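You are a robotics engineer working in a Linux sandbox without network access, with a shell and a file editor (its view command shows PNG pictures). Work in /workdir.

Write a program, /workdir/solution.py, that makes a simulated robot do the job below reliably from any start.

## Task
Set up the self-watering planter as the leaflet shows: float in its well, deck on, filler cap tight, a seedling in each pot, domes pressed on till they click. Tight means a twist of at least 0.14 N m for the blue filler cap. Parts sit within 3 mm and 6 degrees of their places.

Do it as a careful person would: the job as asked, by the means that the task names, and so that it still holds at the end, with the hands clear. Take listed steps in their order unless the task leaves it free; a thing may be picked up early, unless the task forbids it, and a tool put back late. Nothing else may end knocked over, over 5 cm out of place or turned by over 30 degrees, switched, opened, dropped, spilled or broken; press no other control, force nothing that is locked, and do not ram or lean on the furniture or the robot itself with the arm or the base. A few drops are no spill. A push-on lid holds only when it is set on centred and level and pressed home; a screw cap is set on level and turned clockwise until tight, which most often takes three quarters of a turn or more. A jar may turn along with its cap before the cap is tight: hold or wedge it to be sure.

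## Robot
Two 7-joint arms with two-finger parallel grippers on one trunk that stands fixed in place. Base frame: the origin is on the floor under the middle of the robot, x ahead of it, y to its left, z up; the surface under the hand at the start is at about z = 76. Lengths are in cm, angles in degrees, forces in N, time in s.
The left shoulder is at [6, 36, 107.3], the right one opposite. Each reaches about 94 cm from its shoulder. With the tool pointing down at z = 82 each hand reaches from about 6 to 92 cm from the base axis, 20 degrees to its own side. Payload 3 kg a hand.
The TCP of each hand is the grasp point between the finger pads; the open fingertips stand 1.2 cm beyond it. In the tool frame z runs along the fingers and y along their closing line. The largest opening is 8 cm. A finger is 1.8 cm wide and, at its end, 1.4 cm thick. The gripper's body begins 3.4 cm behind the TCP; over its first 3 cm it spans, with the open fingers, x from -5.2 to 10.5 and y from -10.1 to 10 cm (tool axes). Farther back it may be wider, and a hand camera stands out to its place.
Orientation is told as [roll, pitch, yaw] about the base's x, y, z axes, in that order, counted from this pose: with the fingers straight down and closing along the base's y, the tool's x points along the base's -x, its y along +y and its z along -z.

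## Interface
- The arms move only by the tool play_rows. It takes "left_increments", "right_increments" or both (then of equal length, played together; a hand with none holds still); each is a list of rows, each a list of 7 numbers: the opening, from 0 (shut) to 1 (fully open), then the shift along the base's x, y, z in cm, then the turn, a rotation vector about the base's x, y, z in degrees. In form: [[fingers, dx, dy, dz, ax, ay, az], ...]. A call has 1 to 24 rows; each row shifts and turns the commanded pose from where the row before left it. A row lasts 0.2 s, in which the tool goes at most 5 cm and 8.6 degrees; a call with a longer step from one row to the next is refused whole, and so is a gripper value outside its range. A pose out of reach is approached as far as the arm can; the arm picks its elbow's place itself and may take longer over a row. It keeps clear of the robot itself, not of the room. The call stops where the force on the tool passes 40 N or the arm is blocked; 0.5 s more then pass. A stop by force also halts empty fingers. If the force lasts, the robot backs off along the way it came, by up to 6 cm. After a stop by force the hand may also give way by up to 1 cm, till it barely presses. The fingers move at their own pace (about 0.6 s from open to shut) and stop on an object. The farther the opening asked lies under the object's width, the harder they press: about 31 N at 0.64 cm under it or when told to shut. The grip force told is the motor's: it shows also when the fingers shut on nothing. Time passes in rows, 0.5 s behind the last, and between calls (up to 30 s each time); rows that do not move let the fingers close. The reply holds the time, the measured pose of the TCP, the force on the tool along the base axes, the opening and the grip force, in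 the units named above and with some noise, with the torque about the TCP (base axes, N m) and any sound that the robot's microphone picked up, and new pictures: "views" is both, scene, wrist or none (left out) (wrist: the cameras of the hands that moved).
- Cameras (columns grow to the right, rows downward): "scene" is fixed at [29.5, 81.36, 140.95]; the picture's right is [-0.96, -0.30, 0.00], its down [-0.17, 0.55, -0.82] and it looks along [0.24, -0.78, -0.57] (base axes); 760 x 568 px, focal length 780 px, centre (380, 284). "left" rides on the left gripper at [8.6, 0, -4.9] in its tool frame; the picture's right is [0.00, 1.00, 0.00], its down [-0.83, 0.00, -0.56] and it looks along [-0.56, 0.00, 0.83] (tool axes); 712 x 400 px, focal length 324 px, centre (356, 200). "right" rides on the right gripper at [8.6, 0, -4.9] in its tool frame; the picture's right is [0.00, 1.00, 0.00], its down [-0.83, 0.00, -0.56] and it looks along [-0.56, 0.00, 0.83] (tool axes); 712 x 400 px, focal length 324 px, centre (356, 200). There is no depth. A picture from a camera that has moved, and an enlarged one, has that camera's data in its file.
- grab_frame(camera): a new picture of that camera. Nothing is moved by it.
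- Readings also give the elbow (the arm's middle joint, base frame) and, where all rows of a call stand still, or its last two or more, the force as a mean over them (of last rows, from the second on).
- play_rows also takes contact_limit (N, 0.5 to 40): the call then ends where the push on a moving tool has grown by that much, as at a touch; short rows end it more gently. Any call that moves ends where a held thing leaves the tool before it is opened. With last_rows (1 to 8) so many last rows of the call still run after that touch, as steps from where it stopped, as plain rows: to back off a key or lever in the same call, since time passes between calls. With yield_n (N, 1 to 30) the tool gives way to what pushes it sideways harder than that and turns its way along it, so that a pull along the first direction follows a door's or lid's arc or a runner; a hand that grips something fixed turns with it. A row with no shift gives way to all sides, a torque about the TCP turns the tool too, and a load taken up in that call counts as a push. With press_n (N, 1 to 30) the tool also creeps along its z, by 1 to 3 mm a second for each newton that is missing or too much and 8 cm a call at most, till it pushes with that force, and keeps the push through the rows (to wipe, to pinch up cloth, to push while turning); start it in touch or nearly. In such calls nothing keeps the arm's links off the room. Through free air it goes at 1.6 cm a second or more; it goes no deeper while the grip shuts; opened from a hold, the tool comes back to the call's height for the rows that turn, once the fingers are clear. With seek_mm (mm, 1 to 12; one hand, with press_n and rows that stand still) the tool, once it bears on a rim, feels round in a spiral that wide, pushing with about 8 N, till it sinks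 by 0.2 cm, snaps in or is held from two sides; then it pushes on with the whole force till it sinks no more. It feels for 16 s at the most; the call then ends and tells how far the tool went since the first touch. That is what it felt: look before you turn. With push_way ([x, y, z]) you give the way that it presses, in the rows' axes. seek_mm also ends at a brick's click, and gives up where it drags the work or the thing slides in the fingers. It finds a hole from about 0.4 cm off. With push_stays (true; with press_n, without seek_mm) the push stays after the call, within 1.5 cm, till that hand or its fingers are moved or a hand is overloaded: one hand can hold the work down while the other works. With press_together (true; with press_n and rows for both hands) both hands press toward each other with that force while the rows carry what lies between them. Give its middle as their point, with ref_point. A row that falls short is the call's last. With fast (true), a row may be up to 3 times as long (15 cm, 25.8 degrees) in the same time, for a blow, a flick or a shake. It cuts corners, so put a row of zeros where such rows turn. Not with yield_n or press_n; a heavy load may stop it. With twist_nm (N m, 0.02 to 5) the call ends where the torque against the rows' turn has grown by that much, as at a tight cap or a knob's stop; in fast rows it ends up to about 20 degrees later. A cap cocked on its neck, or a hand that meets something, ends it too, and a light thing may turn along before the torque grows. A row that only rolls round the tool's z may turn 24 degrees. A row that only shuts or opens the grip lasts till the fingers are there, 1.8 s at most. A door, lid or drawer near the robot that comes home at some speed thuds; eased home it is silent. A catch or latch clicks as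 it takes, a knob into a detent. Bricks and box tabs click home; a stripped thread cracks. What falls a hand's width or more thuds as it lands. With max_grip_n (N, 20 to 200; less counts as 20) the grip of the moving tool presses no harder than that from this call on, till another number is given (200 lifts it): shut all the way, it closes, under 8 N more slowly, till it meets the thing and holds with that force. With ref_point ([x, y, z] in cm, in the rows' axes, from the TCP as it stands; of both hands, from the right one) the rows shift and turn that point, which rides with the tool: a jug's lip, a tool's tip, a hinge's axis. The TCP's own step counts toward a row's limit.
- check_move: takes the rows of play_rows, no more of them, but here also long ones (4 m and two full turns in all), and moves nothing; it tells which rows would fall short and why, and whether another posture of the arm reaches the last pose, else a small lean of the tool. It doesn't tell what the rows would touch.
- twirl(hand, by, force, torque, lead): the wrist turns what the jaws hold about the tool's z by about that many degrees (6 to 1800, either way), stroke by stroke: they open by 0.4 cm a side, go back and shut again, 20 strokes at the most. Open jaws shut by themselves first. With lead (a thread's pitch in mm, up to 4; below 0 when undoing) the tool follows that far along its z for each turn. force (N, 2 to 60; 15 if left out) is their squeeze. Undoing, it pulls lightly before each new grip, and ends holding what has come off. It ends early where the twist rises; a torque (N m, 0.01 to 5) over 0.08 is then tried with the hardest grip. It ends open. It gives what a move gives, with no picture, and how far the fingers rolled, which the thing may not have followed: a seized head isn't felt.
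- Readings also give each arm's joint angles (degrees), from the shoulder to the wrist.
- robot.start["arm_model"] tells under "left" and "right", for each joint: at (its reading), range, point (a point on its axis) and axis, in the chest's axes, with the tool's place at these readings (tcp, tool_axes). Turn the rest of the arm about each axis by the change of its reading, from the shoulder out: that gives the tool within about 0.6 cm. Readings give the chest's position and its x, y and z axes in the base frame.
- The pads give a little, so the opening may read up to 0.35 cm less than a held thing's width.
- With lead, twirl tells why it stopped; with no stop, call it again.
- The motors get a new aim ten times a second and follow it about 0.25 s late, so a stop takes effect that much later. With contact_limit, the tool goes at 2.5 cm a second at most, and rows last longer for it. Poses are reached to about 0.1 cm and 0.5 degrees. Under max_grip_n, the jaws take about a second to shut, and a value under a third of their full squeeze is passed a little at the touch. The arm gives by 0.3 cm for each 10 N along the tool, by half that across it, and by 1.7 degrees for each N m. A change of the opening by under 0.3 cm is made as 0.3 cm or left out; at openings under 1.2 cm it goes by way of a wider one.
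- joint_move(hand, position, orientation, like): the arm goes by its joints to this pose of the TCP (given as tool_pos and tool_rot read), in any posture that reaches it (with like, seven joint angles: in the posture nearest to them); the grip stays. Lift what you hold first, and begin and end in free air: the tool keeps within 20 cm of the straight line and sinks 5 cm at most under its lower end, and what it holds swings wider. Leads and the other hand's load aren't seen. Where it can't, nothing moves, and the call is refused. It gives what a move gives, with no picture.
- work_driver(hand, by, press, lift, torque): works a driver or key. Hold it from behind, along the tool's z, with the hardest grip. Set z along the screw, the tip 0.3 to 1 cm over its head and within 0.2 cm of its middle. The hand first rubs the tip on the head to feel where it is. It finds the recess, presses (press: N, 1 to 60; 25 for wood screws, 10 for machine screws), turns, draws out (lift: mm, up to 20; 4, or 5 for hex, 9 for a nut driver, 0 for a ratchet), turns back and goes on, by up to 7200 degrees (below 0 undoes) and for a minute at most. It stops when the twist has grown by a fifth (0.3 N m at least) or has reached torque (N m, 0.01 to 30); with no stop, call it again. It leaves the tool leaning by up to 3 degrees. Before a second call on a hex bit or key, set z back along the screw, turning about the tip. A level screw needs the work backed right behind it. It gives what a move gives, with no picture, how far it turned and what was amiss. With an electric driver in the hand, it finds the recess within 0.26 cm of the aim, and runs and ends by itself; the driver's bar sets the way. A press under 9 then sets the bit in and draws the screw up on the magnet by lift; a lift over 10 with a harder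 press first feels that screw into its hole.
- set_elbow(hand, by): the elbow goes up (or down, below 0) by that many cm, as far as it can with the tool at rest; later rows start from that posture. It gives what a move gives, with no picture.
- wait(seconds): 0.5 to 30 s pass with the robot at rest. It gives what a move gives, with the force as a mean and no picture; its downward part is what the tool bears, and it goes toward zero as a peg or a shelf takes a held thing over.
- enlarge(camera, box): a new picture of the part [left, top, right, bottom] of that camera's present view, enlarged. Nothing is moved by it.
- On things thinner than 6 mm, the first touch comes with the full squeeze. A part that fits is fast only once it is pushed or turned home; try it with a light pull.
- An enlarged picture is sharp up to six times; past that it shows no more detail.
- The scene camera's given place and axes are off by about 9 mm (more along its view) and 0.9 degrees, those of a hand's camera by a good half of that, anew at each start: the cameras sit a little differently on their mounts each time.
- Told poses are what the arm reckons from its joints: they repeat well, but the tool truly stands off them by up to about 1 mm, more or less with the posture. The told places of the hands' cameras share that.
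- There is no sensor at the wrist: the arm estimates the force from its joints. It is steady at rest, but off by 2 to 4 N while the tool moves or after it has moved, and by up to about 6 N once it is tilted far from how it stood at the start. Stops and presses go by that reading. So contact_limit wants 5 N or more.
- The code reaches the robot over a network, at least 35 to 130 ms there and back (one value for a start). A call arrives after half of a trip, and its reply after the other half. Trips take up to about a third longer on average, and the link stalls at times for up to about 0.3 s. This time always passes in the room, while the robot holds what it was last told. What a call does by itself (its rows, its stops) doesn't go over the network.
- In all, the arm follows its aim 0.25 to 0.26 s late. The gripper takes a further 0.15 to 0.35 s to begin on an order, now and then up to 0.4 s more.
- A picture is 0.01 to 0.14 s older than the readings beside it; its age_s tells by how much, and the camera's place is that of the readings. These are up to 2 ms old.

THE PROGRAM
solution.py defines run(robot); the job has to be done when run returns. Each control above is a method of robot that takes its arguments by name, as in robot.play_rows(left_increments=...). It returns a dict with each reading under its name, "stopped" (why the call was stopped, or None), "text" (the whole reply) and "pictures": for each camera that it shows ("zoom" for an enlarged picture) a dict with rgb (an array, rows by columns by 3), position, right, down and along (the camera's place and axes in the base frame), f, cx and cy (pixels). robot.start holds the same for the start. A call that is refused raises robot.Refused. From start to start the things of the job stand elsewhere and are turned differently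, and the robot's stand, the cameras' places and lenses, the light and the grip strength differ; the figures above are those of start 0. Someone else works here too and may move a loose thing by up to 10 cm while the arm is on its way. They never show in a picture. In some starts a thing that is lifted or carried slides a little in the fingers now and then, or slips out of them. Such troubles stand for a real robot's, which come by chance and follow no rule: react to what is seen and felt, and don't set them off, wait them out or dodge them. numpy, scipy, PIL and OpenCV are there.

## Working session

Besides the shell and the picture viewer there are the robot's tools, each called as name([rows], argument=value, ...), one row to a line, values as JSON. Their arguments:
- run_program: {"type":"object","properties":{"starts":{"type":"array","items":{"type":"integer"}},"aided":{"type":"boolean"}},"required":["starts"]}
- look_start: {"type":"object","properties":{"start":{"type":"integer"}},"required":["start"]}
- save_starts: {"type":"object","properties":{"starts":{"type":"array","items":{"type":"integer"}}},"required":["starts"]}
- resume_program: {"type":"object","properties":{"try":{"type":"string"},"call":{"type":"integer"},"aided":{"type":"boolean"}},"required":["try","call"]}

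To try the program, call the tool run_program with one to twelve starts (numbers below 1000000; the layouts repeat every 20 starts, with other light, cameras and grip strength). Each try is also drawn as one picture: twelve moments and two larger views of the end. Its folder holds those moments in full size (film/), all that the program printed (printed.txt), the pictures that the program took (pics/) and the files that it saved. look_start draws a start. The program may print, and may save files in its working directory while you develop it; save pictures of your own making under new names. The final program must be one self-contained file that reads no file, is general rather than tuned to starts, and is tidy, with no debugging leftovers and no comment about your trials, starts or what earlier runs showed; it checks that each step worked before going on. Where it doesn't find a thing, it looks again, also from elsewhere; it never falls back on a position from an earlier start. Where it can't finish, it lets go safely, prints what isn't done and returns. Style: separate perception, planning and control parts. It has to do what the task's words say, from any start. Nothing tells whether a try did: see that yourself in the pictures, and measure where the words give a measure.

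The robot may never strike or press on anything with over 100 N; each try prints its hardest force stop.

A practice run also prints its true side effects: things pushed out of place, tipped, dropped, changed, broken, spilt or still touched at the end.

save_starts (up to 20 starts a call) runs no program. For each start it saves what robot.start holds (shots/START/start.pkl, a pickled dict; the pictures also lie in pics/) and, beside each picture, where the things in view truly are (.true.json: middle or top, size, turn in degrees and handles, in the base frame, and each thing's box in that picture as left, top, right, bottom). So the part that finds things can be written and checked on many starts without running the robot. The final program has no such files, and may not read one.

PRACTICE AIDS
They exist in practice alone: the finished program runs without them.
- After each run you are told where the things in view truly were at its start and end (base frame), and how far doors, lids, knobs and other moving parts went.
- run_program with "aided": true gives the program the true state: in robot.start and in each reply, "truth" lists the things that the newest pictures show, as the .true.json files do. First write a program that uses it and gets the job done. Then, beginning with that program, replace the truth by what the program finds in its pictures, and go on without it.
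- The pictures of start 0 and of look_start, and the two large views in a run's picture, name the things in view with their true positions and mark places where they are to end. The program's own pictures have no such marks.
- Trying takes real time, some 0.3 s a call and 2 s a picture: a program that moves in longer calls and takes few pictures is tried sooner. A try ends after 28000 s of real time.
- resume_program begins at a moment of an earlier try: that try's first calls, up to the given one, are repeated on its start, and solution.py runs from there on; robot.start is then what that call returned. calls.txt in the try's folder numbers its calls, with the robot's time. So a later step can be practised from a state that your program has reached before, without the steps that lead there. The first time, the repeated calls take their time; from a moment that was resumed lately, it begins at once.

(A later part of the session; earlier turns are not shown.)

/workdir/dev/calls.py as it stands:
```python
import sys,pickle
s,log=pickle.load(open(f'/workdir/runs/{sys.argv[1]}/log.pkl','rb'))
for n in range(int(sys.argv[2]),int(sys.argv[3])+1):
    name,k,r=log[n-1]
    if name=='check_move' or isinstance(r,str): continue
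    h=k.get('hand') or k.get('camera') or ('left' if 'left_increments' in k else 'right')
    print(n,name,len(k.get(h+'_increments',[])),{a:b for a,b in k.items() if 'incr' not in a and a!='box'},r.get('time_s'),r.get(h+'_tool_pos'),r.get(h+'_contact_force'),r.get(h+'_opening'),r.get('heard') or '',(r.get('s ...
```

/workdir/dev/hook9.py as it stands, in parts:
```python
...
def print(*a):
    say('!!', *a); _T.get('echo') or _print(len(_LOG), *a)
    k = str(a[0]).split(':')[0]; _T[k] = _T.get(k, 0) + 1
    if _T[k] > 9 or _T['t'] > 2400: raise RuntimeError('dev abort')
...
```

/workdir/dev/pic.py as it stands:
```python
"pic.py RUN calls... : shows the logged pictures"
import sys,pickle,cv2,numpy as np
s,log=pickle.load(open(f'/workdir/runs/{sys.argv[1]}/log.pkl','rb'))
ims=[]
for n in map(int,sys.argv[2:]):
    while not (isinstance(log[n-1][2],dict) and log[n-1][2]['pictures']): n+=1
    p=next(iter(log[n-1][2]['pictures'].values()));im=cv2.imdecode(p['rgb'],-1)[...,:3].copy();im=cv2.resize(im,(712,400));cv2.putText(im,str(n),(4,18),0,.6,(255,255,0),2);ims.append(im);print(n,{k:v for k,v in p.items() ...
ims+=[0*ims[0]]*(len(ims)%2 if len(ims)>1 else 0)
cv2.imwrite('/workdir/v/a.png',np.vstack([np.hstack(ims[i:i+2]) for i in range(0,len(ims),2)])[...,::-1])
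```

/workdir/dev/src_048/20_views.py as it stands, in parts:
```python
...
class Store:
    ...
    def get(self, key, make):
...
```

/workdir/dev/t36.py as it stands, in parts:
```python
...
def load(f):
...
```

```bash
cd /workdir && sed -n '/LIVE/,$p' runs/051_start0/trace.txt | grep -v "^  File\|^    " | cut -c1-190 | head -50
```

```text
  324 188 LIVE
  366 195   refit deck 1 s0.84 m0.89 n1 [54.87  9.04 82.33] t180  err[-0.03  0.04  0.03] tilt 179.6/180 yaw-0.0
  370 198   refit deck 1 s0.78 m0.86 n1 [54.9   9.04 82.32] t180  err[0.   0.04 0.02] tilt 179.5/180 yaw-0.1
  370 198   refit deck 2 s0.86 m0.90 n1 [54.89  9.04 82.32] t180  err[-0.01  0.04  0.02] tilt 179.6/180 yaw-0.1
  392 209   held deck m0.66 slid [-0.04 -0.05  0.09] [0.1  0.01 0.71]  err[0.04 0.15 0.02] tilt 69.6/69 yaw2.5
  399 213   lowered left 0.03 off [-0.02  0.01  0.03] F [ 0.6 -0.7  2.5] op 2.11 dq 2
  402 216 !! To put the deck on: the deck is no longer as it was seen.
  430 232   found again deck s0.80 m0.78 n131 [39.86  0.69 79.65] 2  err[-0.04  0.09 -0.05] tilt 161.2/161 yaw-0.2
  430 232 take left deck w2.2 cost 28.7 [34.1  0.3 79.2] y-79 l[ 51. -12.] -> [47.7 12.  85.9] tilt 161>70
  451 236   refit deck 1 s0.85 m0.88 n2 [39.9   0.63 79.66] t161  err[ 0.    0.03 -0.04] tilt 161.3/161 yaw-0.2
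  456 239   refit deck 1 s0.80 m0.86 n1 [39.9   0.61 79.7 ] t161  err[-0.    0.01 -0.  ] tilt 161.1/161 yaw-0.2
  456 239   refit deck 2 s0.88 m0.90 n1 [39.9   0.62 79.68] t161  err[ 0.    0.02 -0.02] tilt 161.2/161 yaw-0.2
  472 249   held deck m0.82 slid [-0.    0.04 -0.02] [-0.04  0.01 -0.23]  err[ 0.01  0.02 -0.05] tilt 70.2/71 yaw0.4
  478 253   lowered left 0.07 off [ 0.02 -0.03  0.07] F [-0.5 -2.6 -1. ] op 2.14 dq 37
  481 256 !! To put the deck on: the deck is no longer as it was seen.
  503 269   unwound left [-14. -39. -16. 152. -11.  67. -22.]
  511 273   found again deck s0.76 m0.73 n54 [46.8  14.36 83.91] 3  err[-0.    0.06  0.01] tilt 0.4/0 yaw-0.3
  511 273 take right deck w2.2 cost 2.4 [47.6 14.4 83.4] y93 l[0. 0.] -> [51.3  5.  82.4] tilt 0>0
  532 281   refit deck 1 s0.79 m0.79 n1 [46.87 14.36 83.93] t0  err[0.07 0.06 0.03] tilt 0.4/0 yaw-0.1
  537 284   refit deck 1 s0.81 m0.84 n2 [46.85 14.31 83.95] t0  err[0.05 0.01 0.05] tilt 0.3/0 yaw-0.1
  537 284   refit deck 2 s0.84 m0.84 n1 [46.85 14.33 83.94] t0  err[0.05 0.03 0.04] tilt 0.3/0 yaw-0.2
  551 294   held deck m0.79 slid [0.04 0.05 0.02] [0.06 0.03 0.08]  err[-0.    0.01 -0.02] tilt 0.3/0 yaw0.0
  551 295   planter ['0.86', '0.86']  err[-0.03  0.03 -0.  ] tilt 0.3/0 yaw0.1
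  551 295   base trough ['0.85'] [51.26  5.02 80.  ]  err[-0.04  0.02 -0.  ] tilt 0.3/0 yaw0.1
  559 299   lowered left 0.01 off [ 0.01 -0.01  0.01] F [ 0.4  0.2 -0.3] op 2.11 dq 6
  563 302   seen_in deck True [(0.8, 0.82, [-0.01, 0.02, -0.04], 0.2), (0.81, 0.83, [-0.02, 0.03, -0.07], 0.3)]
  563 302 Traceback (most recent call last):
RuntimeError: dev abort: far enough
```

```bash
cd /workdir && python dev/calls.py 051_start0 212 217; python dev/calls.py 051_start0 252 257; python dev/pic.py 051_start0 209 216 249 256 >/dev/null; python - <<'E'
import pickle
s,log=pickle.load(open('/workdir/runs/051_start0/log.pkl','rb'))
for n in (209,216,222,223,224,249,256):
    r=log[n-1][2]
    if r.get('truth'): print(n,[(q['centre'],q['yaw'],q['tilt']) for q in r['truth'] if 'deck' in q['name']],r.get('right_tool_rot'))
E
```

```text
212 play_rows 2 {} 396.2 [41.99, 2.55, 86.61] [0.4, -0.4, 0.8] 2.11  
213 play_rows 9 {'contact_limit': 6.0} 398.6 [42.0, 2.48, 85.89] [0.6, -0.7, 2.5] 2.11  
214 play_rows 2 {'max_grip_n': 20} 400.0 [42.0, 2.44, 85.84] [0.4, -1.1, 1.4] 3.12  
215 play_rows 9 {} 402.3 [41.96, -3.63, 89.28] [1.0, 0.8, 2.3] 3.12  
216 enlarge 0 {'camera': 'right'} None None None None  
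252 play_rows 2 {} 475.3 [42.09, 12.67, 86.64] [-0.2, -2.7, -1.5] 2.14  
253 play_rows 8 {'contact_limit': 6.0} 477.5 [42.09, 12.64, 86.03] [-0.5, -2.6, -1.0] 2.14  
254 play_rows 2 {'max_grip_n': 20} 478.9 [42.09, 12.64, 86.0] [-0.3, -2.6, -0.6] 3.12  
255 play_rows 9 {} 481.2 [42.03, 18.7, 89.56] [-0.9, -3.1, -1.4] 3.12  
256 enlarge 0 {'camera': 'left'} None None None None  
209 [([47.8, 3.9, 91.4], -3.0, 69)] None
216 [([47.0, -2.3, 87.5], -8.0, 93)] None
222 [([39.9, 0.6, 79.7], 2.0, 161)] None
223 [([39.9, 0.6, 79.7], 2.0, 161)] None
224 [([39.9, 0.6, 79.7], 2.0, 161)] [0.2, 0.2, -0.2]
249 [([47.7, 11.1, 91.5], 0.0, 71)] None
256 [([46.8, 14.3, 83.9], 3.0, 0)] None
```

View /workdir/v/a.png

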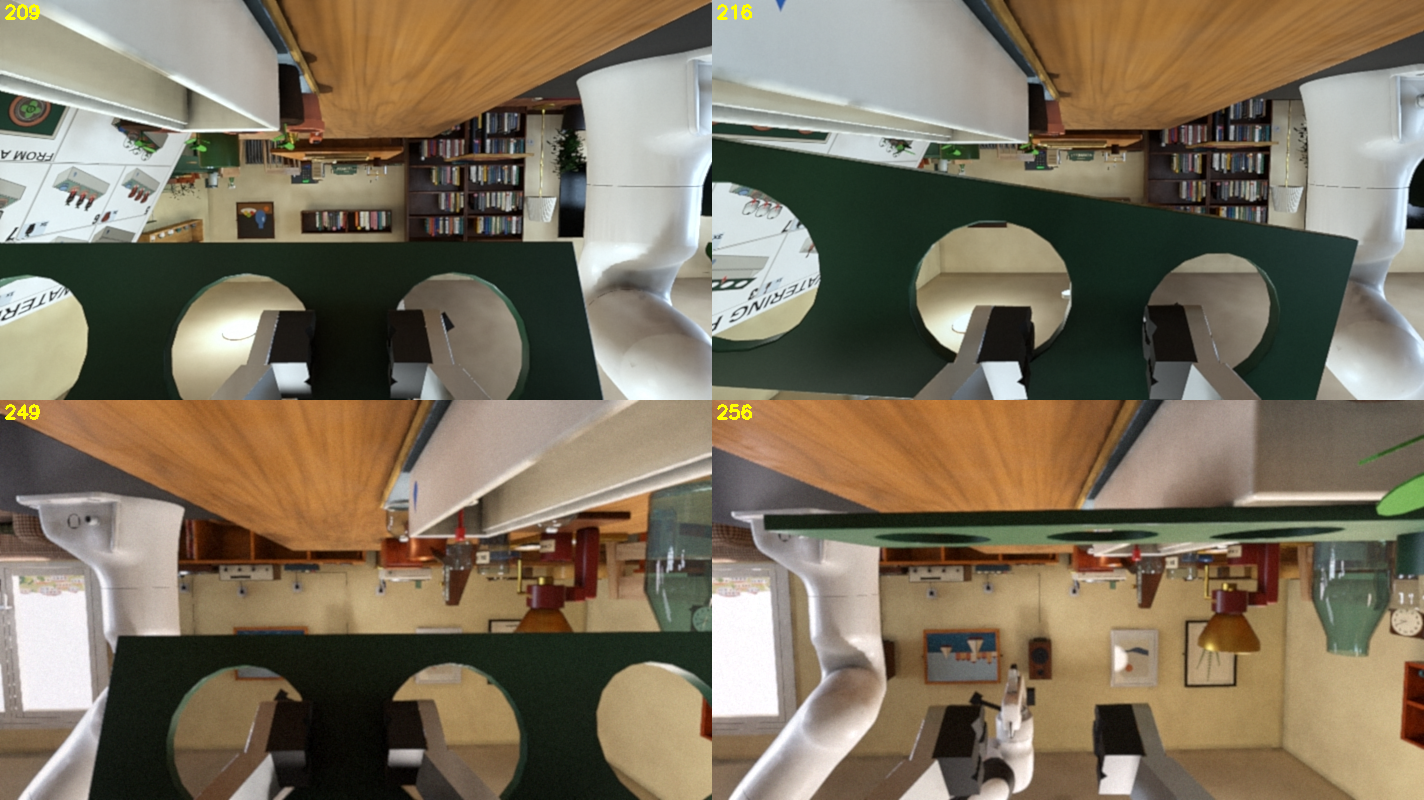

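```bash
cd /workdir && wc -l src/*.py && cat src/42_hand.py
```

```text
   155 src/00_geometry.py
   344 src/10_parts.py
   244 src/20_views.py
    84 src/22_fit.py
   247 src/24_search.py
    63 src/26_clutter.py
   228 src/30_world.py
    99 src/40_kinematics.py
    82 src/42_hand.py
   291 src/44_planner.py
    72 src/46_router.py
   136 src/60_arm.py
   174 src/62_mover.py
   169 src/64_handler.py
   181 src/70_job.py
  2569 total
# ======================================================================================================
# Planning: the hand, and the ways to hold each part
# ======================================================================================================

TIP = box_skin((-0.9, 0, -0.6), (0.9, 1.45, 1.2), 0.5)
ROOT = box_skin((-1.05, 0, -3.4), (1.05, 1.45, -0.6), 0.75)
ROOT[:, 1] += np.interp(ROOT[:, 2], (-2.4, -0.6), (1.15, 0))
BODY = np.vstack([box_skin((-2.1, -10.2, -10), (2.1, 10.2, -3.4), 1.4),
                  box_skin((-5.2, -1.9, -8.2), (-2.8, 1.9, -4.5), 1.3),
                  box_skin((7, -1.6, -8.8), (11, 1.6, -4.3), 1.3),
                  line((2.5, 0, -8.5), (8, 0, -5), 1.0)[0],
                  box_skin((-3.2, -9, -15), (3.2, 9, -10.5), 2.3)])


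def hand_points(opening):
    """Groups of points over the hand, in the tool frame, each with the gap that it should keep."""
    def both(finger):
        return np.vstack([(finger + opening / 2 * EY) * [1, side, 1] for side in (1, -1)])
    return [(both(TIP), 0.3), (both(ROOT), 0.5), (BODY, 1.2)]


class Grips:
    """The tool poses, in a part's own frame, in which it can be held, and how much each is to be avoided."""

    def __init__(self, width, pads, yaws=(0,), leans=range(-170, 181, 10), spare=1.6, back=0.0, frame=Pose()):
        self.width, self.opening, self.release = width, width + spare, width + 0.6 * spare
        self.poses, self.costs = [], []
        for (*pad, cost), yaw, lean in itertools.product(pads, yaws, leans):
            self.poses.append(frame @ Pose(pad, tool_rotation(yaw, lean)).along(-PAD - back))
            self.costs.append(cost)


def by_fingertips(width, *heights):
    return Grips(width, [(0, 0, z, 0) for z in heights], (0, 7.5), spare=1.0, back=0.5)


def end_to_end(shape, out):
    """Grips on a lying part's two ends, that far above its axis."""
    lying = Pose(R=turn(-90 * EY))
    return Grips(shape.height, [(shape.height / 2, 0, out, 0)], (90, -90), span(20, 10), 1.2, frame=lying)


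def by_a_web(leans, cost=0, frame=Pose()):
    """Grips on the deck between two of its holes."""
    pads = [(x, 0, z, cost + abs(x) + 6 * z) for x in (0.8, -5.6) for z in (0.25, 0.65, 1.03)]
    return Grips(2.2, pads, (90, -90), leans, 1.6, frame=frame)


GRIPS = {
    FLOAT: Grips(0.8, [(0, 0, 5.2, 0), (0.6, 0, 5.2, 2), (-0.6, 0, 5.2, 2)], spare=2.2),
    CAP: Grips(3.3, [(0, 0, 1.08, 0), (0, 0, 1.42, 1.5), (0, 0, 0.75, 0), (0, 0, 0.42, 0), (0, 0, 0.08, 1.5)]),
    POT: Grips(4.7, [(0, 0, 3.5, 0), (0, 0, 4.2, 0.5), (0, 0, 4.5, 4)]),
    PLUG: Grips(3.3, [(0, 0, 4.0, 0), (0, 0, 4.75, 0.5), (0, 0, 5.0, 4)]),
    DOME: Grips(4.75, [(0, 0, 1.9, 0), (0, 0, 2.4, 0.5), (0, 0, 1.3, 0.5)]),
    DECK: Grips(2.2, [(0.8, 0, 0.25, 0), (0.8, 0, 1.03, 5)], yaws=(90, -90), leans=(0,), spare=2.2),
    TROUGH: Grips(0.95, [(0, 3.25, 5.0, 0), (0, -3.25, 5.0, 0)], yaws=(0, 180), leans=(0,), spare=1.8),
}
# Poorer grips, which will do to move a part out of a tight place.
SPARE_GRIPS = {
    FLOAT: [by_fingertips(1.7, 0.6, 1.6), end_to_end(FLOAT, 0.3)],
    CAP: [by_fingertips(3.3, 0.4, 1.1), end_to_end(CAP, 1.0)],
    POT: [by_fingertips(4.7, 3.5), by_fingertips(3.8, 1.0), end_to_end(POT, 1.55)],
    PLUG: [by_fingertips(3.3, 4.0, 3.0), by_fingertips(3.0, 1.2)],
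    DOME: [by_fingertips(4.75, 1.0, 2.2), end_to_end(DOME, 0.3)],
    DECK: [by_a_web(range(-40, 11, 10)), by_a_web((20, 30, 40), 10),  # the latter hide its face from the camera
           by_a_web(span(55, 5), frame=DECK.doubles[0])],  # from its underside
}

# The tilt at which each part lies on its side; one from which it falls onto its foot, and one onto its side.
LYING = {FLOAT: 90, CAP: 90, POT: 79, PLUG: 84, DOME: 89}
RIGHTING = {FLOAT: 12, CAP: 28, POT: 16, PLUG: 12, DOME: 24}
TOPPLING = {FLOAT: 90, CAP: 102, POT: 115, PLUG: 84, DOME: 110}


def spins(pose, shape, step=15):
    """The poses that are all the same for that shape; the first has its y level."""
    if not shape.round:
        return [pose]
    first = Pose(pose.p, tilted(pose.tilt, bearing(pose.axis) if pose.tilt > 3 else 0.0)).aligned(pose.axis)
    return [first @ Pose(R=R) for R in yawed(np.arange(0, 360, step))]
```

```bash
cd /workdir && cat src/70_job.py
```

```text
# ======================================================================================================
# The job
# ======================================================================================================

class Job:
    """The leaflet's steps in their order, each checked, and tried anew where it went wrong."""

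    TRIES = 10
    TORQUE, PITCH_MM, LEAST_TURN = 0.25, 3, 150

    def __init__(self, robot):
        arms = [Arm(robot, hand) for hand in HANDS]
        self.world = World()
        self.planner = Planner(self.world, arms)
        self.mover = Mover(arms, self.planner)
        self.scout = Scout(self.world, self.mover)
        self.handler = Handler(self.world, self.mover)
        self.snaps_before, self.cap_turned = {}, 0.0

    def steps(self):
        yield "find the parts", self.scout.survey
        yield "tell the parts from other things", lambda: self.world.clutter.conclude(self.world.things)
        yield "stand the trough firmly", self.steady_trough
        yield "put the float in its well", partial(self.fit, FLOAT)
        yield "put the deck on", partial(self.fit, DECK)
        yield "screw the filler cap tight", self.screw_cap
        for shape, number in itertools.product((POT, PLUG), range(3)):
            yield f"put {shape.name} {number + 1} in", partial(self.fit, shape, number)
        for number in range(3):
            yield f"press dome {number + 1} on", partial(self.click_dome, number)
        yield "look it all over", self.look_over

    def run(self):
        steps = list(self.steps())
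        while steps and self.attempt(*steps[0]):
            steps.pop(0)
        for arm in self.mover.arms:
            self.attempt(f"clear the {arm.hand} hand", partial(self.clear, arm), looking=False)
        print("Not done: " + "; ".join(name for name, _ in steps) + "." if steps else "The planter is set up.")

    def attempt(self, name, action, looking=True):
        """Tries a step till it works; before a new try the hands back off, and what was lost is looked for."""
        for tries in range(self.TRIES):
            try:
                if tries:
                    self.mover.back_off()
                if looking and self.world.things:
                    self.scout.find_missing()
                action()
                return True
            except (Trouble, ArithmeticError, LookupError, ValueError) as trouble:
                print(f"To {name}: {trouble}.")
                if isinstance(trouble, Lost):
                    self.scout.forget(trouble.thing)
        return False

    def clear(self, arm):
        if arm.load:
            self.handler.set_down(arm)
        self.mover.park(arm)

    def take_for(self, seat):
        """Takes up a part for that seat; one that lies badly for it is first brought to a free spot."""
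        for arm in self.mover.arms:
            if arm.load:
                if arm.load.shape is seat.shape and arm.attempts < 2 and self.planner.endings(arm, [seat.pose]):
                    return arm
                self.handler.set_down(arm)
        for _ in range(10):
            things = self.world.loose(seat.shape)
            things = [thing for thing in things if self.world.is_on_planter(thing)] or things
            direct, detour = self.planner.best_transfer(things, lambda thing: [seat.pose]), None
            if seat.shape.round:
                detour = self.planner.detour(things, direct)
            elif not direct or things[0].pose.tilt > 3:
                direct = self.planner.best_transfer(things, lambda thing: [seat.pose], spare=True)
                detour = None if direct else self.planner.turn_over(things[0])
            if isinstance(detour, Shove):
                self.handler.shove(detour)
                self.scout.forget(detour.thing)
                self.scout.find_missing()
            elif detour:
                self.handler.take(detour)
                self.handler.put_aside(detour.arm, [detour.goal])
            elif direct:
                self.handler.take(direct)
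                return direct.arm
            else:
                break
        raise Lost(things[0], f"no {seat.shape.name} can be grasped")

    def fit(self, shape, number=0):
        """Brings a part into its seat, unless one sits there already, and returns it."""
        world, seat = self.world, self.world.seats(shape)[number]
        if seat.base not in world.fitted:
            self.fit(seat.base.shape)
        for thing in world.of(shape):
            if seat.holds(thing) and not self.mover.holds(thing):
                world.admit(thing, seat, seat.depth(thing))
                return thing
        arm = self.take_for(seat)
        thing = arm.load
        self.handler.put(arm, seat)
        self.handler.check(arm, seat, thing)
        return thing

    def steady_trough(self):
        """Sets the trough wholly onto the board where it would rock under a push."""
        trough = self.world.one(TROUGH)
        if self.mover.holds(trough) or not self.world.stands_firm(trough):
            goals = self.planner.firm_places(trough)[:60:10]
            plans = (self.planner.best_transfer([trough], lambda _: [goal]) for goal in goals)
            plan = None if self.mover.holds(trough) else next(filter(None, plans), None)
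            if plan:
                self.handler.take(plan)
            if self.mover.holds(trough):
                self.handler.put_aside(self.mover.holds(trough), [plan.goal] if plan else goals)
        self.world.level = trough.pose.p[2]

    def screw_cap(self):
        """Sets the cap on and turns it till it is tight, while the other hand holds the planter down."""
        cap, seat = self.fit(CAP), self.world.seats(CAP)[0]
        arm = self.mover.arm_for(cap.middle - seat.base.middle)
        helper = self.planner.other(arm)
        spot = seat.base.pose @ Pose([0.7 - DECK.HALF[0], 0, DECK.THICKNESS])
        self.handler.touch(helper, spot, [seat.base, self.world.one(TROUGH)], span(30, 15), (0, 10, 20))
        helper.press(10, push_way=[0, 0, -1], push_stays=True)
        grips = [Pose([0, 0, 1.35], tool_rotation(yaw)) for yaw in range(0, 360, 15)]
        costs = self.planner.stances(arm, [cap.pose @ grip for grip in grips], GRIPS[CAP].opening)
        self.handler.reach_for(arm, cap, grips[np.argmin(costs)], GRIPS[CAP].opening, alone=False)
        for _ in range(5):
            rolled, tight = arm.twirl(360, self.TORQUE, self.PITCH_MM)
            self.cap_turned += rolled
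            if tight or rolled < 350:
                break
        jammed = tight and self.cap_turned < self.LEAST_TURN
        if jammed:
            self.cap_turned = 0
            arm.twirl(-self.LEAST_TURN, 2 * self.TORQUE, -self.PITCH_MM)
        arm.open_to(GRIPS[CAP].opening)
        arm.follow([arm.pose.along(-7)], 2.0)
        helper.follow([helper.pose.along(-7)], 2.0)
        self.handler.check(arm, seat, cap)
        if jammed or not tight:
            raise Trouble("the cap did not go down tight")

    def click_dome(self, number):
        """Sets a dome on, and presses on its knob, harder and harder, till it clicks."""
        def clicked():
            return self.mover.snaps > self.snaps_before[number]

        seat = self.world.seats(DOME)[number]
        if number not in self.snaps_before or not any(map(seat.holds, self.world.of(DOME))):
            self.snaps_before[number] = self.mover.snaps
        dome = self.fit(DOME, number)
        if not clicked():
            arm = self.mover.nearest(dome.middle)
            self.handler.touch(arm, dome.pose.along(DOME.height), [dome], range(0, 360, 15), (0,))
            for force in (10, 15, 20, 25, 30):
                if not clicked():
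                    arm.press(force)
            arm.follow([arm.pose.along(-4)], 2.0)
            if not clicked():
                self.world.fitted.remove(dome)
                self.take_for(seat)
                raise Trouble("no click was heard, so the dome is set on anew")

    def look_over(self):
        """Sees that the domes are all still on; one that is not is put on anew."""
        world = self.world
        for number in range(3):
            self.click_dome(number)
        views = self.scout.views_of(world.one(DECK).middle, 2, 24)
        world.refit_planter(views)
        for dome in world.of(DOME):
            if world.search(dome, views).near(dome.pose, 1).certainty < LIKELY:
                raise Lost(dome, "a dome is no longer on its pot")


def run(robot):
    Job(robot).run()
```

```bash
cd /workdir && cat src/64_handler.py
```

```text
# ======================================================================================================
# Control: taking a part up and setting it down
# ======================================================================================================

class Handler:
    """Grasps and places under the eye of the hand's camera, and by feel over the last centimetres."""

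    HOVER = 5.0
    SLACK = {FLOAT: 0.3, DECK: 0.19, CAP: 0.42, POT: 0.6, PLUG: 0.6, DOME: 0.3}  # a part this near its seat is in
    OVERSIZE = {DECK: 0.8}  # flat fingers don't reach the waist of a web between round holes

    def __init__(self, world, mover):
        self.world, self.mover, self.planner = world, mover, mover.planner

    @staticmethod
    def close_look(arm, thing, margin=1.0):
        return arm.look(thing.pose.to_world(grid(*zip(thing.shape.low - margin, thing.shape.high + margin))))

    def reach_for(self, arm, thing, grip, opening, alone=True):
        """Brings the open fingers around the thing, looking on the way."""
        planned, views = thing.pose @ grip, []
        arm.order = opening
        with self.planner.shunning(arm, planned):
            self.mover.travel(arm, [planned.along(-APPROACH)], alone)
        self.world.check_neighbours(arm.look(), thing)
        for back, then in ((APPROACH, 3.5), (3.5, 0.0)):
            views.append(self.close_look(arm, thing))
            before = thing.pose
            with self.planner.shunning(arm, planned):
                self.world.refit(thing, views[-1:])
            if len(views) > 1 and thing.pose.off(before)[0] < 0.6:
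                self.world.refit(thing, views)
            tool = thing.pose @ grip
            if np.any(np.greater(tool.off(planned), (0.6, 6))):
                if tool.off(planned)[0] > 2 or np.isinf(self.planner.judge(arm, [tool], opening)[0]):
                    raise Trouble(f"the {thing.name} lies otherwise than planned for")
            with self.planner.shunning(arm, tool):
                arm.follow([tool.along(-back)], 2.0)
                if arm.feel((tool.along(-then - 0.6), 0.5), (tool.along(-then), 0.2), limit=8)["stopped"]:
                    raise Lost(thing, f"the hand touched something on its way to the {thing.name}")
        arm.settle(tool)

    def take(self, plan):
        arm, thing, grips = plan.arm, plan.thing, plan.grips
        self.reach_for(arm, thing, plan.grip, grips.opening)
        with self.planner.shunning(arm, arm.pose):
            arm.open_to(0)
            if not -0.5 < arm.opening - grips.width < self.OVERSIZE.get(thing.shape, 0.35):
                arm.open_to(grips.opening)
                raise Lost(thing, f"the fingers did not shut on the {thing.name} as they should")
        if thing.shape is DECK and not self.world.of(STAND):
            self.world.things.append(Thing(STAND, thing.pose))
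        arm.load, arm.grips, arm.hold, arm.attempts = thing, grips, arm.pose.inverse() @ thing.pose, 0
        arm.follow([arm.pose.shifted(3.5 * EZ)], 1.2)

    def hover(self, arm, seat, goals):
        """Brings the load over its seat and measures both; returns the tool pose in which it will sit."""
        load, world = arm.load, self.world
        for _ in range(4):
            lift = (seat.entry + self.HOVER) * seat.up
            ends = self.planner.endings(arm, goals or [seat.pose])
            if not ends:
                raise Trouble(f"the {load.name} can't be set down the way it is held")
            end = ends[self.mover.travel(arm, [(end @ arm.hold.inverse()).shifted(lift) for end in ends])]
            offset = seat.base.pose.inverse() @ end
            close = arm.look(np.vstack([load.skin, end.to_world(load.shape.skin * [1.3, 1.3, 1])]))
            held = Search(load.shape, [close], None).held(load.pose, arm.pose)
            if held.match > 0.35:
                load.move_to(held.pose)
                arm.hold = arm.pose.inverse() @ load.pose
            if seat.base in world.fitted:
                world.refit_planter([arm.look()])
                world.refit_base(seat.base, close)
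            tool = seat.base.pose @ offset @ arm.hold.inverse()
            if np.all(np.less(tool.shifted(lift).off(arm.pose), (0.5, 3))):
                return tool
        raise Trouble(f"the {load.name} does not come to rest over its place")

    def lower(self, arm, seat, tool):
        """Lets the load down, in small circles where it meets a rim; returns how far it stays above its seat."""
        def above(height, aside=0.0):
            return tool.shifted(max(height, 0.02) * seat.up + aside)

        def left():
            return (arm.pose.p - tool.p) @ seat.up

        arm.settle(above(seat.entry + 0.5))
        arm.feel((above(seat.entry - 0.4), 0.1), (above(0), 0.18))
        if seat.base in self.world.fitted:
            rim, down = left(), (-seat.up).tolist()
            if rim > min(self.SLACK[seat.shape], 0.3):
                shares = np.linspace(0, 1, 17)
                circles = [above(rim - 0.28 * share, 0.15 * turn(720 * share * EZ)[0]) for share in shares]
                arm.follow([above(rim + 0.3)])
                arm.feel(*((pose, 0.15) for pose in (*circles, above(0))), limit=10)
            if left() > self.SLACK[seat.shape] and seat.shape in (FLOAT, CAP):
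                arm.press(8, seek_mm=3, push_way=down)
            elif seat.shape is CAP:
                arm.press(8, push_way=down)  # sets it level, should the rim have turned it in the fingers
        return left()

    def let_go(self, arm):
        arm.load = None
        arm.open_to(arm.grips.release)
        arm.follow([arm.pose.along(-2), arm.pose.along(-7)], 2.0)

    def put(self, arm, seat, goals=None):
        """Sets the load into its seat, lets go and backs off."""
        for _ in range(2 if seat.shape.round else 4):
            arm.attempts += 1
            tool = self.hover(arm, seat, goals)
            if self.lower(arm, seat, tool) < (0.6 if goals else self.SLACK[seat.shape]):
                return self.let_go(arm)
            arm.follow([tool.shifted((seat.entry + self.HOVER) * seat.up)], 1.5)
        raise Trouble(f"the {seat.shape.name} does not go into its place")

    def check(self, arm, seat, thing):
        views = [arm.look()]
        if thing.shape is not DECK:
            self.world.refit_planter(views)
        if not self.world.seen_in(seat, thing, views):
            raise Lost(thing, f"the {thing.name} does not sit as it should")

    def touch(self, arm, spot, ignore, yaws, leans):
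        """Brings the shut fingertips down on that spot till they touch it."""
        tools = [spot @ Pose(R=tool_rotation(yaw, lean)).along(-1.2) for yaw in yaws for lean in leans]
        costs = self.planner.stances(arm, tools, 0, ignore) + [tool.off(arm.pose)[1] / 60 for tool in tools]
        tools = [tools[i] for i in np.argsort(costs)]
        arm.order = 0
        tool = tools[self.mover.travel(arm, [tool.shifted(3 * spot.axis) for tool in tools])]
        arm.settle(tool.shifted(0.8 * spot.axis))
        if not arm.feel((tool.shifted(-0.7 * spot.axis), 0.12))["stopped"]:
            raise Lost(ignore[0], f"the {ignore[0].name} was not felt where it was seen")

    def set_down(self, arm):
        """Gets rid of the load on a free spot, or else right under the hand."""
        thing = arm.load
        rests = self.planner.standing_rests(thing) + self.planner.lying_rests(thing) if thing.shape.round else []
        if arm.attempts < 5 and self.planner.endings(arm, rests):
            return self.put_aside(arm, rests)
        arm.feel((arm.pose.shifted((TABLE_Z - thing.skin[:, 2].min()) * EZ), 0.2))
        self.let_go(arm)
        raise Lost(thing, f"the {thing.name} had to be set down where it was")

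    def put_aside(self, arm, goals):
        """Sets the load down in one of those poses on the table or the board, and sees how it stays."""
        thing = arm.load
        self.put(arm, Seat(thing.shape, Thing(BOARD, Pose()), Pose(), entry=0.2), goals)
        if thing.shape.round and thing.pose.tilt < 120:
            R = tilted(LYING[thing.shape], bearing(thing.pose.axis)) if thing.pose.tilt > 45 else np.eye(3)
            spot = thing.middle if thing.pose.tilt > 45 else thing.pose.p
            thing.move_to(Pose(self.world.ground().rest(thing.shape, R, spot[None, :2])[0], R))
        self.world.refit(thing, [self.close_look(arm, thing, 2.0)])

    def shove(self, plan):
        """Pushes or rolls a thing out of a tight place; where it then lies has to be seen anew."""
        arm, thing, tool = plan.arm, plan.thing, plan.tool
        arm.order = 0
        with self.planner.shunning(arm, tool):
            self.mover.travel(arm, [tool.along(-APPROACH)])
            touched = arm.feel((tool.along(-0.6), 0.4), (tool.shifted(-0.9 * plan.rolls * EZ), 0.12))["stopped"]
            if plan.rolls and touched:
                arm.play(arm.path([arm.pose.shifted(plan.shift)], 0.15, 3.0), press_n=7, push_way=[0, 0, -1])
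            elif not (plan.rolls or touched):
                arm.feel((tool.shifted(plan.shift), 0.4), limit=8)
                thing.pose = thing.pose.shifted(arm.pose.p - tool.p)
            arm.follow([arm.pose.shifted(EZ), arm.pose.along(-APPROACH)], 1.0)
```

```bash
cd /workdir && cat src/44_planner.py
```

```text
# ======================================================================================================
# Planning: grasps and places
# ======================================================================================================

APPROACH = 9.0  # the straight way in to a grasp
BY_FEEL = 0.2  # the last of the way down, which need not be clear


class Transfer:
    """A plan: that arm takes that thing with the tool at grip (one of grips, in the thing's frame) to goal."""

    def __init__(self, pick_cost, put_cost, arm, thing, grips, grip, goal):
        self.pick_cost, self.cost = pick_cost, pick_cost + put_cost
        self.arm, self.thing, self.grips, self.grip, self.goal = arm, thing, grips, grip, goal


class Shove:
    """A plan: that arm's shut fingers go from the pose tool by that shift.

    They push the thing ahead of them, or else they bear on it, and it rolls half as far.
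    """

    def __init__(self, cost, arm, thing, tool, shift, rolls):
        self.cost, self.arm, self.thing, self.tool, self.shift, self.rolls = cost, arm, thing, tool, shift, rolls


def cheapest(plans):
    return min((plan for plan in plans if np.isfinite(plan.cost)), key=lambda plan: plan.cost, default=None)


class Planner:
    """Judges tool poses against what is known of the table. Costs are infinite for what can't be done."""

    DETOUR = 3.0  # the cost of standing a part up first
    ROOMY = 15.0  # plans that cost less are good enough
    RISKY = 40.0  # plans that cost more are a last resort

    def __init__(self, world, arms):
        self.world, self.arms = world, arms
        self.shunned = []

    def other(self, arm):
        return self.arms[arm is self.arms[0]]

    @contextmanager
    def shunning(self, arm, pose):
        """If trouble comes up meanwhile, later plans keep that arm away from that tool pose."""
        try:
            yield
        except Trouble:
            self.shunned.append((arm, pose))
            raise

    def crowding(self, points, wanted, things):
        """The cost of sets of points (n, m, 3) coming nearer than wanted to the table or to those things."""
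        def cost(gap):
            return np.where(gap < 0.3 * wanted, 1e3, (2 - gap / wanted).clip(0) ** 2)

        total = cost(points[..., 2].min(axis=1) - TABLE_Z)
        low, high = points.min(axis=1) - 2 * wanted, points.max(axis=1) + 2 * wanted
        for thing in things:
            skin = thing.skin
            near = np.all((low < skin.max(axis=0)) & (high > skin.min(axis=0)), axis=1)
            if near.any():
                total[near] += cost(thing.distance(points[near]).min(axis=1))
        return total

    def judge(self, arm, poses, opening, ignore=(), under_way=False, caution=1.0):
        """The cost of the arm's being at each of the poses. Under way its load counts too; caution widens the gaps."""
        p, R = np.array([pose.p for pose in poses]), np.array([pose.R for pose in poses])
        costs = np.full(len(poses), np.inf)
        index = np.flatnonzero((R[:, 2, 2] < -0.4) & (abs(R[:, 2, 1]) < (0.9 if under_way else 0.6)))
        if not len(index):
            return costs
        q, room = arm.kinematics.solve(p[index], R[index])
        index, q, room = index[room > 3], q[room > 3], room[room > 3]
        if not len(index):
            return costs
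        p, R = p[index], R[index]
        things = [thing for thing in self.world.things if thing not in ignore and thing is not arm.load]
        groups = [(points, min(wanted * caution, 1.5)) for points, wanted in hand_points(opening)]
        if under_way and arm.load:
            groups.append((arm.hold.to_world(arm.load.shape.skin), 1.0))
        cost = (20 - room).clip(0) / 8
        for points, wanted in groups:
            points = np.float32(points @ R.transpose(0, 2, 1) + p[:, None])
            cost += self.crowding(points, wanted, things) + self.intrusion(self.world.clutter.distance(points))
        balls = arm.kinematics.balls(q)
        gaps = np.min([balls[..., 2] - TABLE_Z, *(thing.distance(balls) for thing in things)], axis=0) - BALL_RADII
        cost += np.where(gaps.min(axis=1) < 1.0, 1e3, 2 * (4 - gaps.min(axis=1)).clip(0))
        cost += self.intrusion(self.world.clutter.distance(balls) - BALL_RADII - 1)
        apart = norm(arm.kinematics.bulk(q)[:, :, None] - self.other(arm).bulk_at_home)
        cost += np.interp((apart - BULK_RADII - BULK_RADII[:, None]).min(axis=(1, 2)), (1, 1.5, 8), (1e3, 12, 0))
        costs[index] = np.where(cost < 1e3, cost, np.inf)
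        return costs

    @staticmethod
    def intrusion(gaps):
        """The cost of coming near the clutter. It stays finite, as the clutter's outline is only a bound."""
        nearest = np.interp(gaps.min(axis=1), (-6, -1.5, 0, 1.5, 3, 4.5), (30, 14, 8, 3, 0.7, 0))
        return nearest + 4 * (1.5 - gaps).clip(0, 4).mean(axis=1)

    @staticmethod
    def awkwardness(arm, poses):
        """A slight cost for leaning the tool, turning it far, and reaching across to the other side."""
        c = arm.kinematics.coordinates(np.array([pose.p for pose in poses]), np.array([pose.R for pose in poses]))
        return (norm(c[:, 3:6]) / 22) ** 2 + (c[:, 6] / 110) ** 2 + 0.06 * (8 - SIDE[arm.hand] * c[:, 1]).clip(0)

    def stances(self, arm, poses, opening, ignore=()):
        costs = self.judge(arm, poses, opening, ignore) + self.awkwardness(arm, poses)
        for i, (who, bad) in itertools.product(np.flatnonzero(np.isfinite(costs)), self.shunned):
            if who is arm and norm(poses[i].p - bad.p) < 2:
                costs[i] += 0.75 * max(40 - poses[i].off(bad)[1], 0)
        return costs

    def approaches(self, arm, poses, opening):
        """The cost of the worst pose on the straight way in to each of the poses."""
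        backs = np.linspace(0, APPROACH, 4)[1:]
        costs = self.judge(arm, [pose.along(-back) for back in backs for pose in poses], opening)
        return costs.reshape(len(backs), -1).max(axis=0)

    def transfers(self, arm, thing, goals, grips):
        """The best ways for that arm to bring the thing to one of the goals."""
        starts = spins(thing.pose, thing.shape)
        tools = [start @ grip for grip in grips.poses for start in starts]
        picks = self.stances(arm, tools, grips.opening)
        close = np.flatnonzero(np.isfinite(picks))
        if len(close):
            picks[close] = (picks[close] + self.approaches(arm, [tools[i] for i in close], grips.opening)) * 0.6
        picks = picks.reshape(len(grips.poses), -1) + np.array(grips.costs)[:, None]
        usable = np.flatnonzero(np.isfinite(picks.min(axis=1)))
        if not len(usable) or not goals:
            return []
        step = 15 if len(goals) == 1 else 30
        ends = [end for goal in goals for end in spins(goal, thing.shape, 180 if goal.tilt > 8 else step)]
        puts = self.stances(arm, [end @ grips.poses[i] for i in usable for end in ends], grips.release, [thing])
        plans = []
        for i, put in zip(usable, puts.reshape(len(usable), -1) + [3 * (end.tilt > 8) for end in ends]):
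            for j in np.argsort(picks[i])[:3]:
                grip = thing.pose.inverse() @ starts[j] @ grips.poses[i]
                plans.append(Transfer(picks[i, j], put.min(), arm, thing, grips, grip, ends[put.argmin()]))
        return plans

    def best_transfer(self, things, goals_of, spare=False):
        return cheapest(plan for thing in things for goals in [goals_of(thing)] for arm in self.arms
                        for grips in (SPARE_GRIPS[thing.shape] if spare else [GRIPS[thing.shape]])
                        for plan in self.transfers(arm, thing, goals, grips))

    def detour(self, things, direct):
        """A plan that leaves one of the round things better placed, if the direct plan is poor or there is none."""
        if direct and direct.pick_cost < self.RISKY:
            plan = direct.thing.pose.tilt > 45 and self.best_transfer(things, self.standing_rests)
            return plan if plan and plan.cost + self.DETOUR < direct.cost else None
        ranked = {}
        for rank, plan in enumerate(self.ways_out(things)):
            if plan and (plan.cost < self.RISKY or not direct):
                ranked[plan] = plan.cost + rank * self.DETOUR
                if plan.cost < self.ROOMY:
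                    break
        return min(ranked, key=ranked.get, default=None)

    def ways_out(self, things):
        """The best plan of each kind, or None, for things that lie badly; the most helpful kinds come first."""
        upturned = [thing for thing in things if thing.pose.tilt > 120]
        neighbours = [other for other in self.world.loose(*COUNTS)
                      if other not in things and min(other.distance(thing.middle) for thing in things) < 6]
        for some, goals_of in ((things, self.standing_rests),
                               (things, self.lying_rests),
                               (upturned, lambda thing: self.rests(thing, TOPPLING[thing.shape])),
                               (upturned, lambda thing: self.rests(thing, round(thing.pose.tilt))),
                               (neighbours, self.standing_rests),
                               (neighbours, self.lying_rests)):
            yield self.best_transfer(some, goals_of)
            yield self.best_transfer(some, goals_of, spare=True)
        yield cheapest(plan for thing in things for plan in self.shoves(thing))

    def turn_over(self, deck):
        """A plan to leave the deck on an edge from which it tips face up, or else upside down but with room around."""
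        plans = (self.best_transfer([deck], partial(self.rests_across_trough, roll), True) for roll in (40, 70, 180))
        return next(filter(None, plans), None)

    def shoves(self, thing):
        """Plans to push the thing to where it has more room, or to roll it a little way there."""
        lying, ground = abs(thing.pose.tilt - 90) < 30, self.world.ground(thing)
        for way in range(0, 360, 90 if lying else 30):
            ahead = turn((bearing(thing.pose.axis) + way) * EZ)[:, 0]
            behind = thing.middle + (((thing.skin - thing.middle) @ ahead).min() - 2.2) * ahead
            behind[2] = max(ground.under(behind + circle(1.2, 0)[0]).max() + 0.3, thing.middle[2] - 0.7)
            if behind[2] < thing.middle[2] + 0.3:
                yield from self.strokes(thing, behind, np.outer((0, *range(3, 13)), ahead), rolls=False)
            if lying and way % 180:
                above = thing.middle + (thing.shape.radius + 0.1) * EZ - 0.4 * ahead
                yield from self.strokes(thing, above, np.outer((0, 3.4), ahead), rolls=True)

    def strokes(self, thing, tip, shifts, rolls):
        """Plans that start the shut fingertips at tip and move them by one of the shifts, which lie in a row."""
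        gains = self.gains(thing, shifts / 2 if rolls else shifts)
        rotations = [turn(lean) @ tool_rotation(yaw)
                     for *lean, yaw in grid(span(30, 15), span(30, 15), (0,), range(0, 360, 15))]
        tools = [Pose(tip + abs(R[2, :2]) @ TIP.max(axis=0)[:2] * EZ, R).along(-1.2) for R in rotations]
        for arm in self.arms if gains.max() > 0.1 else ():
            costs = self.stances(arm, tools, 0, [thing] * rolls)
            for i in np.argsort(costs)[:min(np.isfinite(costs).sum(), 16)]:
                along = np.maximum.accumulate(self.judge(arm, list(map(tools[i].shifted, shifts)), 0, [thing]))
                along = np.where((gains > 0.1) & (along < self.RISKY / 2), along - 8 * gains, np.inf)
                cost = costs[i] + along.min() + self.approaches(arm, [tools[i]], 0)[0]
                yield Shove(cost, arm, thing, tools[i], shifts[along.argmin()], rolls)

    def gains(self, thing, shifts):
        """How much room for a hand the thing gains by each of a row of shifts, as far as its way is free."""
        swept = thing.skin + 0.3 * EZ + shifts[:, None]
        gaps = np.minimum(self.room(swept, thing), self.world.one(BOARD).distance(swept) + 0.5).min(axis=1)
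        room = self.room(thing.middle + circle(7, 2, gap=2)[0] + shifts[:, None], thing).clip(max=8).mean(axis=1)
        free = np.logical_and.accumulate(gaps > min(gaps[0], 0.1) - 0.1)
        return np.where(free, room - room[0] - 0.02 * norm(shifts), -np.inf)

    def room(self, points, thing):
        """How far the points are from all but that thing and the board."""
        return np.min([other.distance(points) for other in (self.world.clutter, *self.world.others(thing))], axis=0)

    def endings(self, arm, goals):
        """The poses, out of the goals, in which the arm can set down what it holds; the best come first."""
        if not goals:
            return []
        ends = [end for goal in goals for end in spins(goal, arm.load.shape)]
        tools = [end @ arm.hold.inverse() for end in ends]
        costs = self.stances(arm, [tool.shifted(BY_FEEL * EZ) for tool in tools], arm.grips.release)
        costs += [tool.off(arm.pose)[1] / 300 + 3 * (end.tilt > 8) for tool, end in zip(tools, ends)]
        return [ends[i] for i in np.argsort(costs) if np.isfinite(costs[i])]

    def free_spots(self, thing, count):
        """Places on the bare table or board, with room around them, not far from the thing."""
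        world, ground = self.world, self.world.ground()
        xy = grid(span(24, 2), span(36, 2)) + world.one(BOARD).middle[:2] - [12, 0]
        around = np.c_[xy, ground.under(xy)][:, None] + np.vstack([circle(r, 0, gap=2)[0] for r in (2, 4.5)])
        level = np.all(abs(ground.under(around) - around[..., 2]) < 0.2, axis=1)
        bare = np.all(world.clutter.is_open(around) | (world.one(BOARD).distance(around) < 0.2), axis=1)
        room, away = self.room(np.c_[xy, ground.under(xy) + 2.5], thing), norm(xy - thing.middle[:2])
        merit = room.clip(max=9) - 0.06 * away - 0.15 * abs(xy[:, 0] - 54)
        merit[~(level & bare & (room > 4) & (away > 3))] = -np.inf
        spots = []
        while len(spots) < count and np.isfinite(merit.max()):
            spots.append(xy[merit.argmax()])
            merit[norm(xy - spots[-1]) < 9] = -np.inf
        return np.reshape(spots, (-1, 2))

    def rests(self, thing, tilt, ways=range(0, 360, 45)):
        """Poses in which to leave the thing on a free spot, with its top tilted by that much in one of those ways."""
        ground, spots = self.world.ground(), self.free_spots(thing, 3)
        rotations = [tilted(tilt, way) for way in (ways if tilt % 180 else (0,))]
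        return [Pose(p, R) for R in rotations if len(spots) for p in ground.rest(thing.shape, R, spots)]

    def standing_rests(self, thing):
        return self.rests(thing, 0) + self.rests(thing, RIGHTING[thing.shape])

    def lying_rests(self, thing):
        return self.rests(thing, LYING[thing.shape], (130, 180, 230))

    def rests_across_trough(self, roll, deck):
        """Poses in which the deck, so rolled either way, bears on the trough's long walls, one under its middle web."""
        plate, trough = deck.shape.skin[deck.shape.skin[:, 2] <= DECK.THICKNESS], self.world.one(TROUGH)
        return [trough.pose @ Pose([x, 0, TROUGH.HEIGHT - (plate @ R[2]).min()], R) @ Pose(-3.6 * EX)
                for x in (-7, -4, -1, 2) for way in (1, -1) for R in yawed((90, -90), (way * roll, 0))]

    def firm_places(self, trough):
        """Poses near the trough's own in which it stands level and wholly on the board; the nearest come first."""
        board, others, found = self.world.one(BOARD), self.world.others(trough), []
        base, outside = rectangle(13.0, 3.0, 0, 3.0)[0], rectangle(13.5, 3.7, 2.5, 1.0)[0]
        places = grid(span(12, 1), span(12, 1), (0,)) + trough.pose.at_height(board.pose.p[2] + BOARD.THICKNESS).p
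        for yaw in span(90, 5):
            R = turn((trough.pose.yaw + yaw) * EZ)
            fits = np.all(board.distance(places[:, None] + base @ R.T - 0.5 * EZ) < 0, axis=1)
            points = places[fits, None] + outside @ R.T
            room = np.min([other.distance(points).min(axis=1, initial=9) for other in others], axis=0)
            found += [(norm(p - trough.pose.p) + abs(yaw) / 8 + 3 * max(2.5 - gap, 0), Pose(p, R))
                      for p, gap in zip(places[fits], room) if gap > 0.8]
        return [pose for _, pose in sorted(found, key=lambda entry: entry[0])]

    def viewpoints(self, arm, point, distance, used=()):
        """Tool poses from which the hand's camera sees that point, unlike the used ones; the best come first."""
        poses = [arm.aimed(point, yaw, lean, distance) for yaw in span(120, 20) for lean in (-22, -10, 2, 14)]
        costs = self.judge(arm, poses, arm.opening, under_way=True, caution=5) + self.awkwardness(arm, poses)
        around, things = point + grid((-1.5, 1.5), (-1.5, 1.5), (1.0,)), self.world.others(arm.load)
        things = [thing for thing in things if thing.distance(point) > 1]
        for i in np.flatnonzero(np.isfinite(costs)):
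            eye = (poses[i] @ arm.eye).p
            costs[i] += 6 * np.any([np.zeros(4), *(thing.hides(around, eye) for thing in things)], axis=0).mean()
            costs[i] += sum(max(35 - angle_between(eye - point, view.eye.p - point), 0) / 5 for view in used)
        return [poses[i] for i in np.argsort(costs) if np.isfinite(costs[i])]
```

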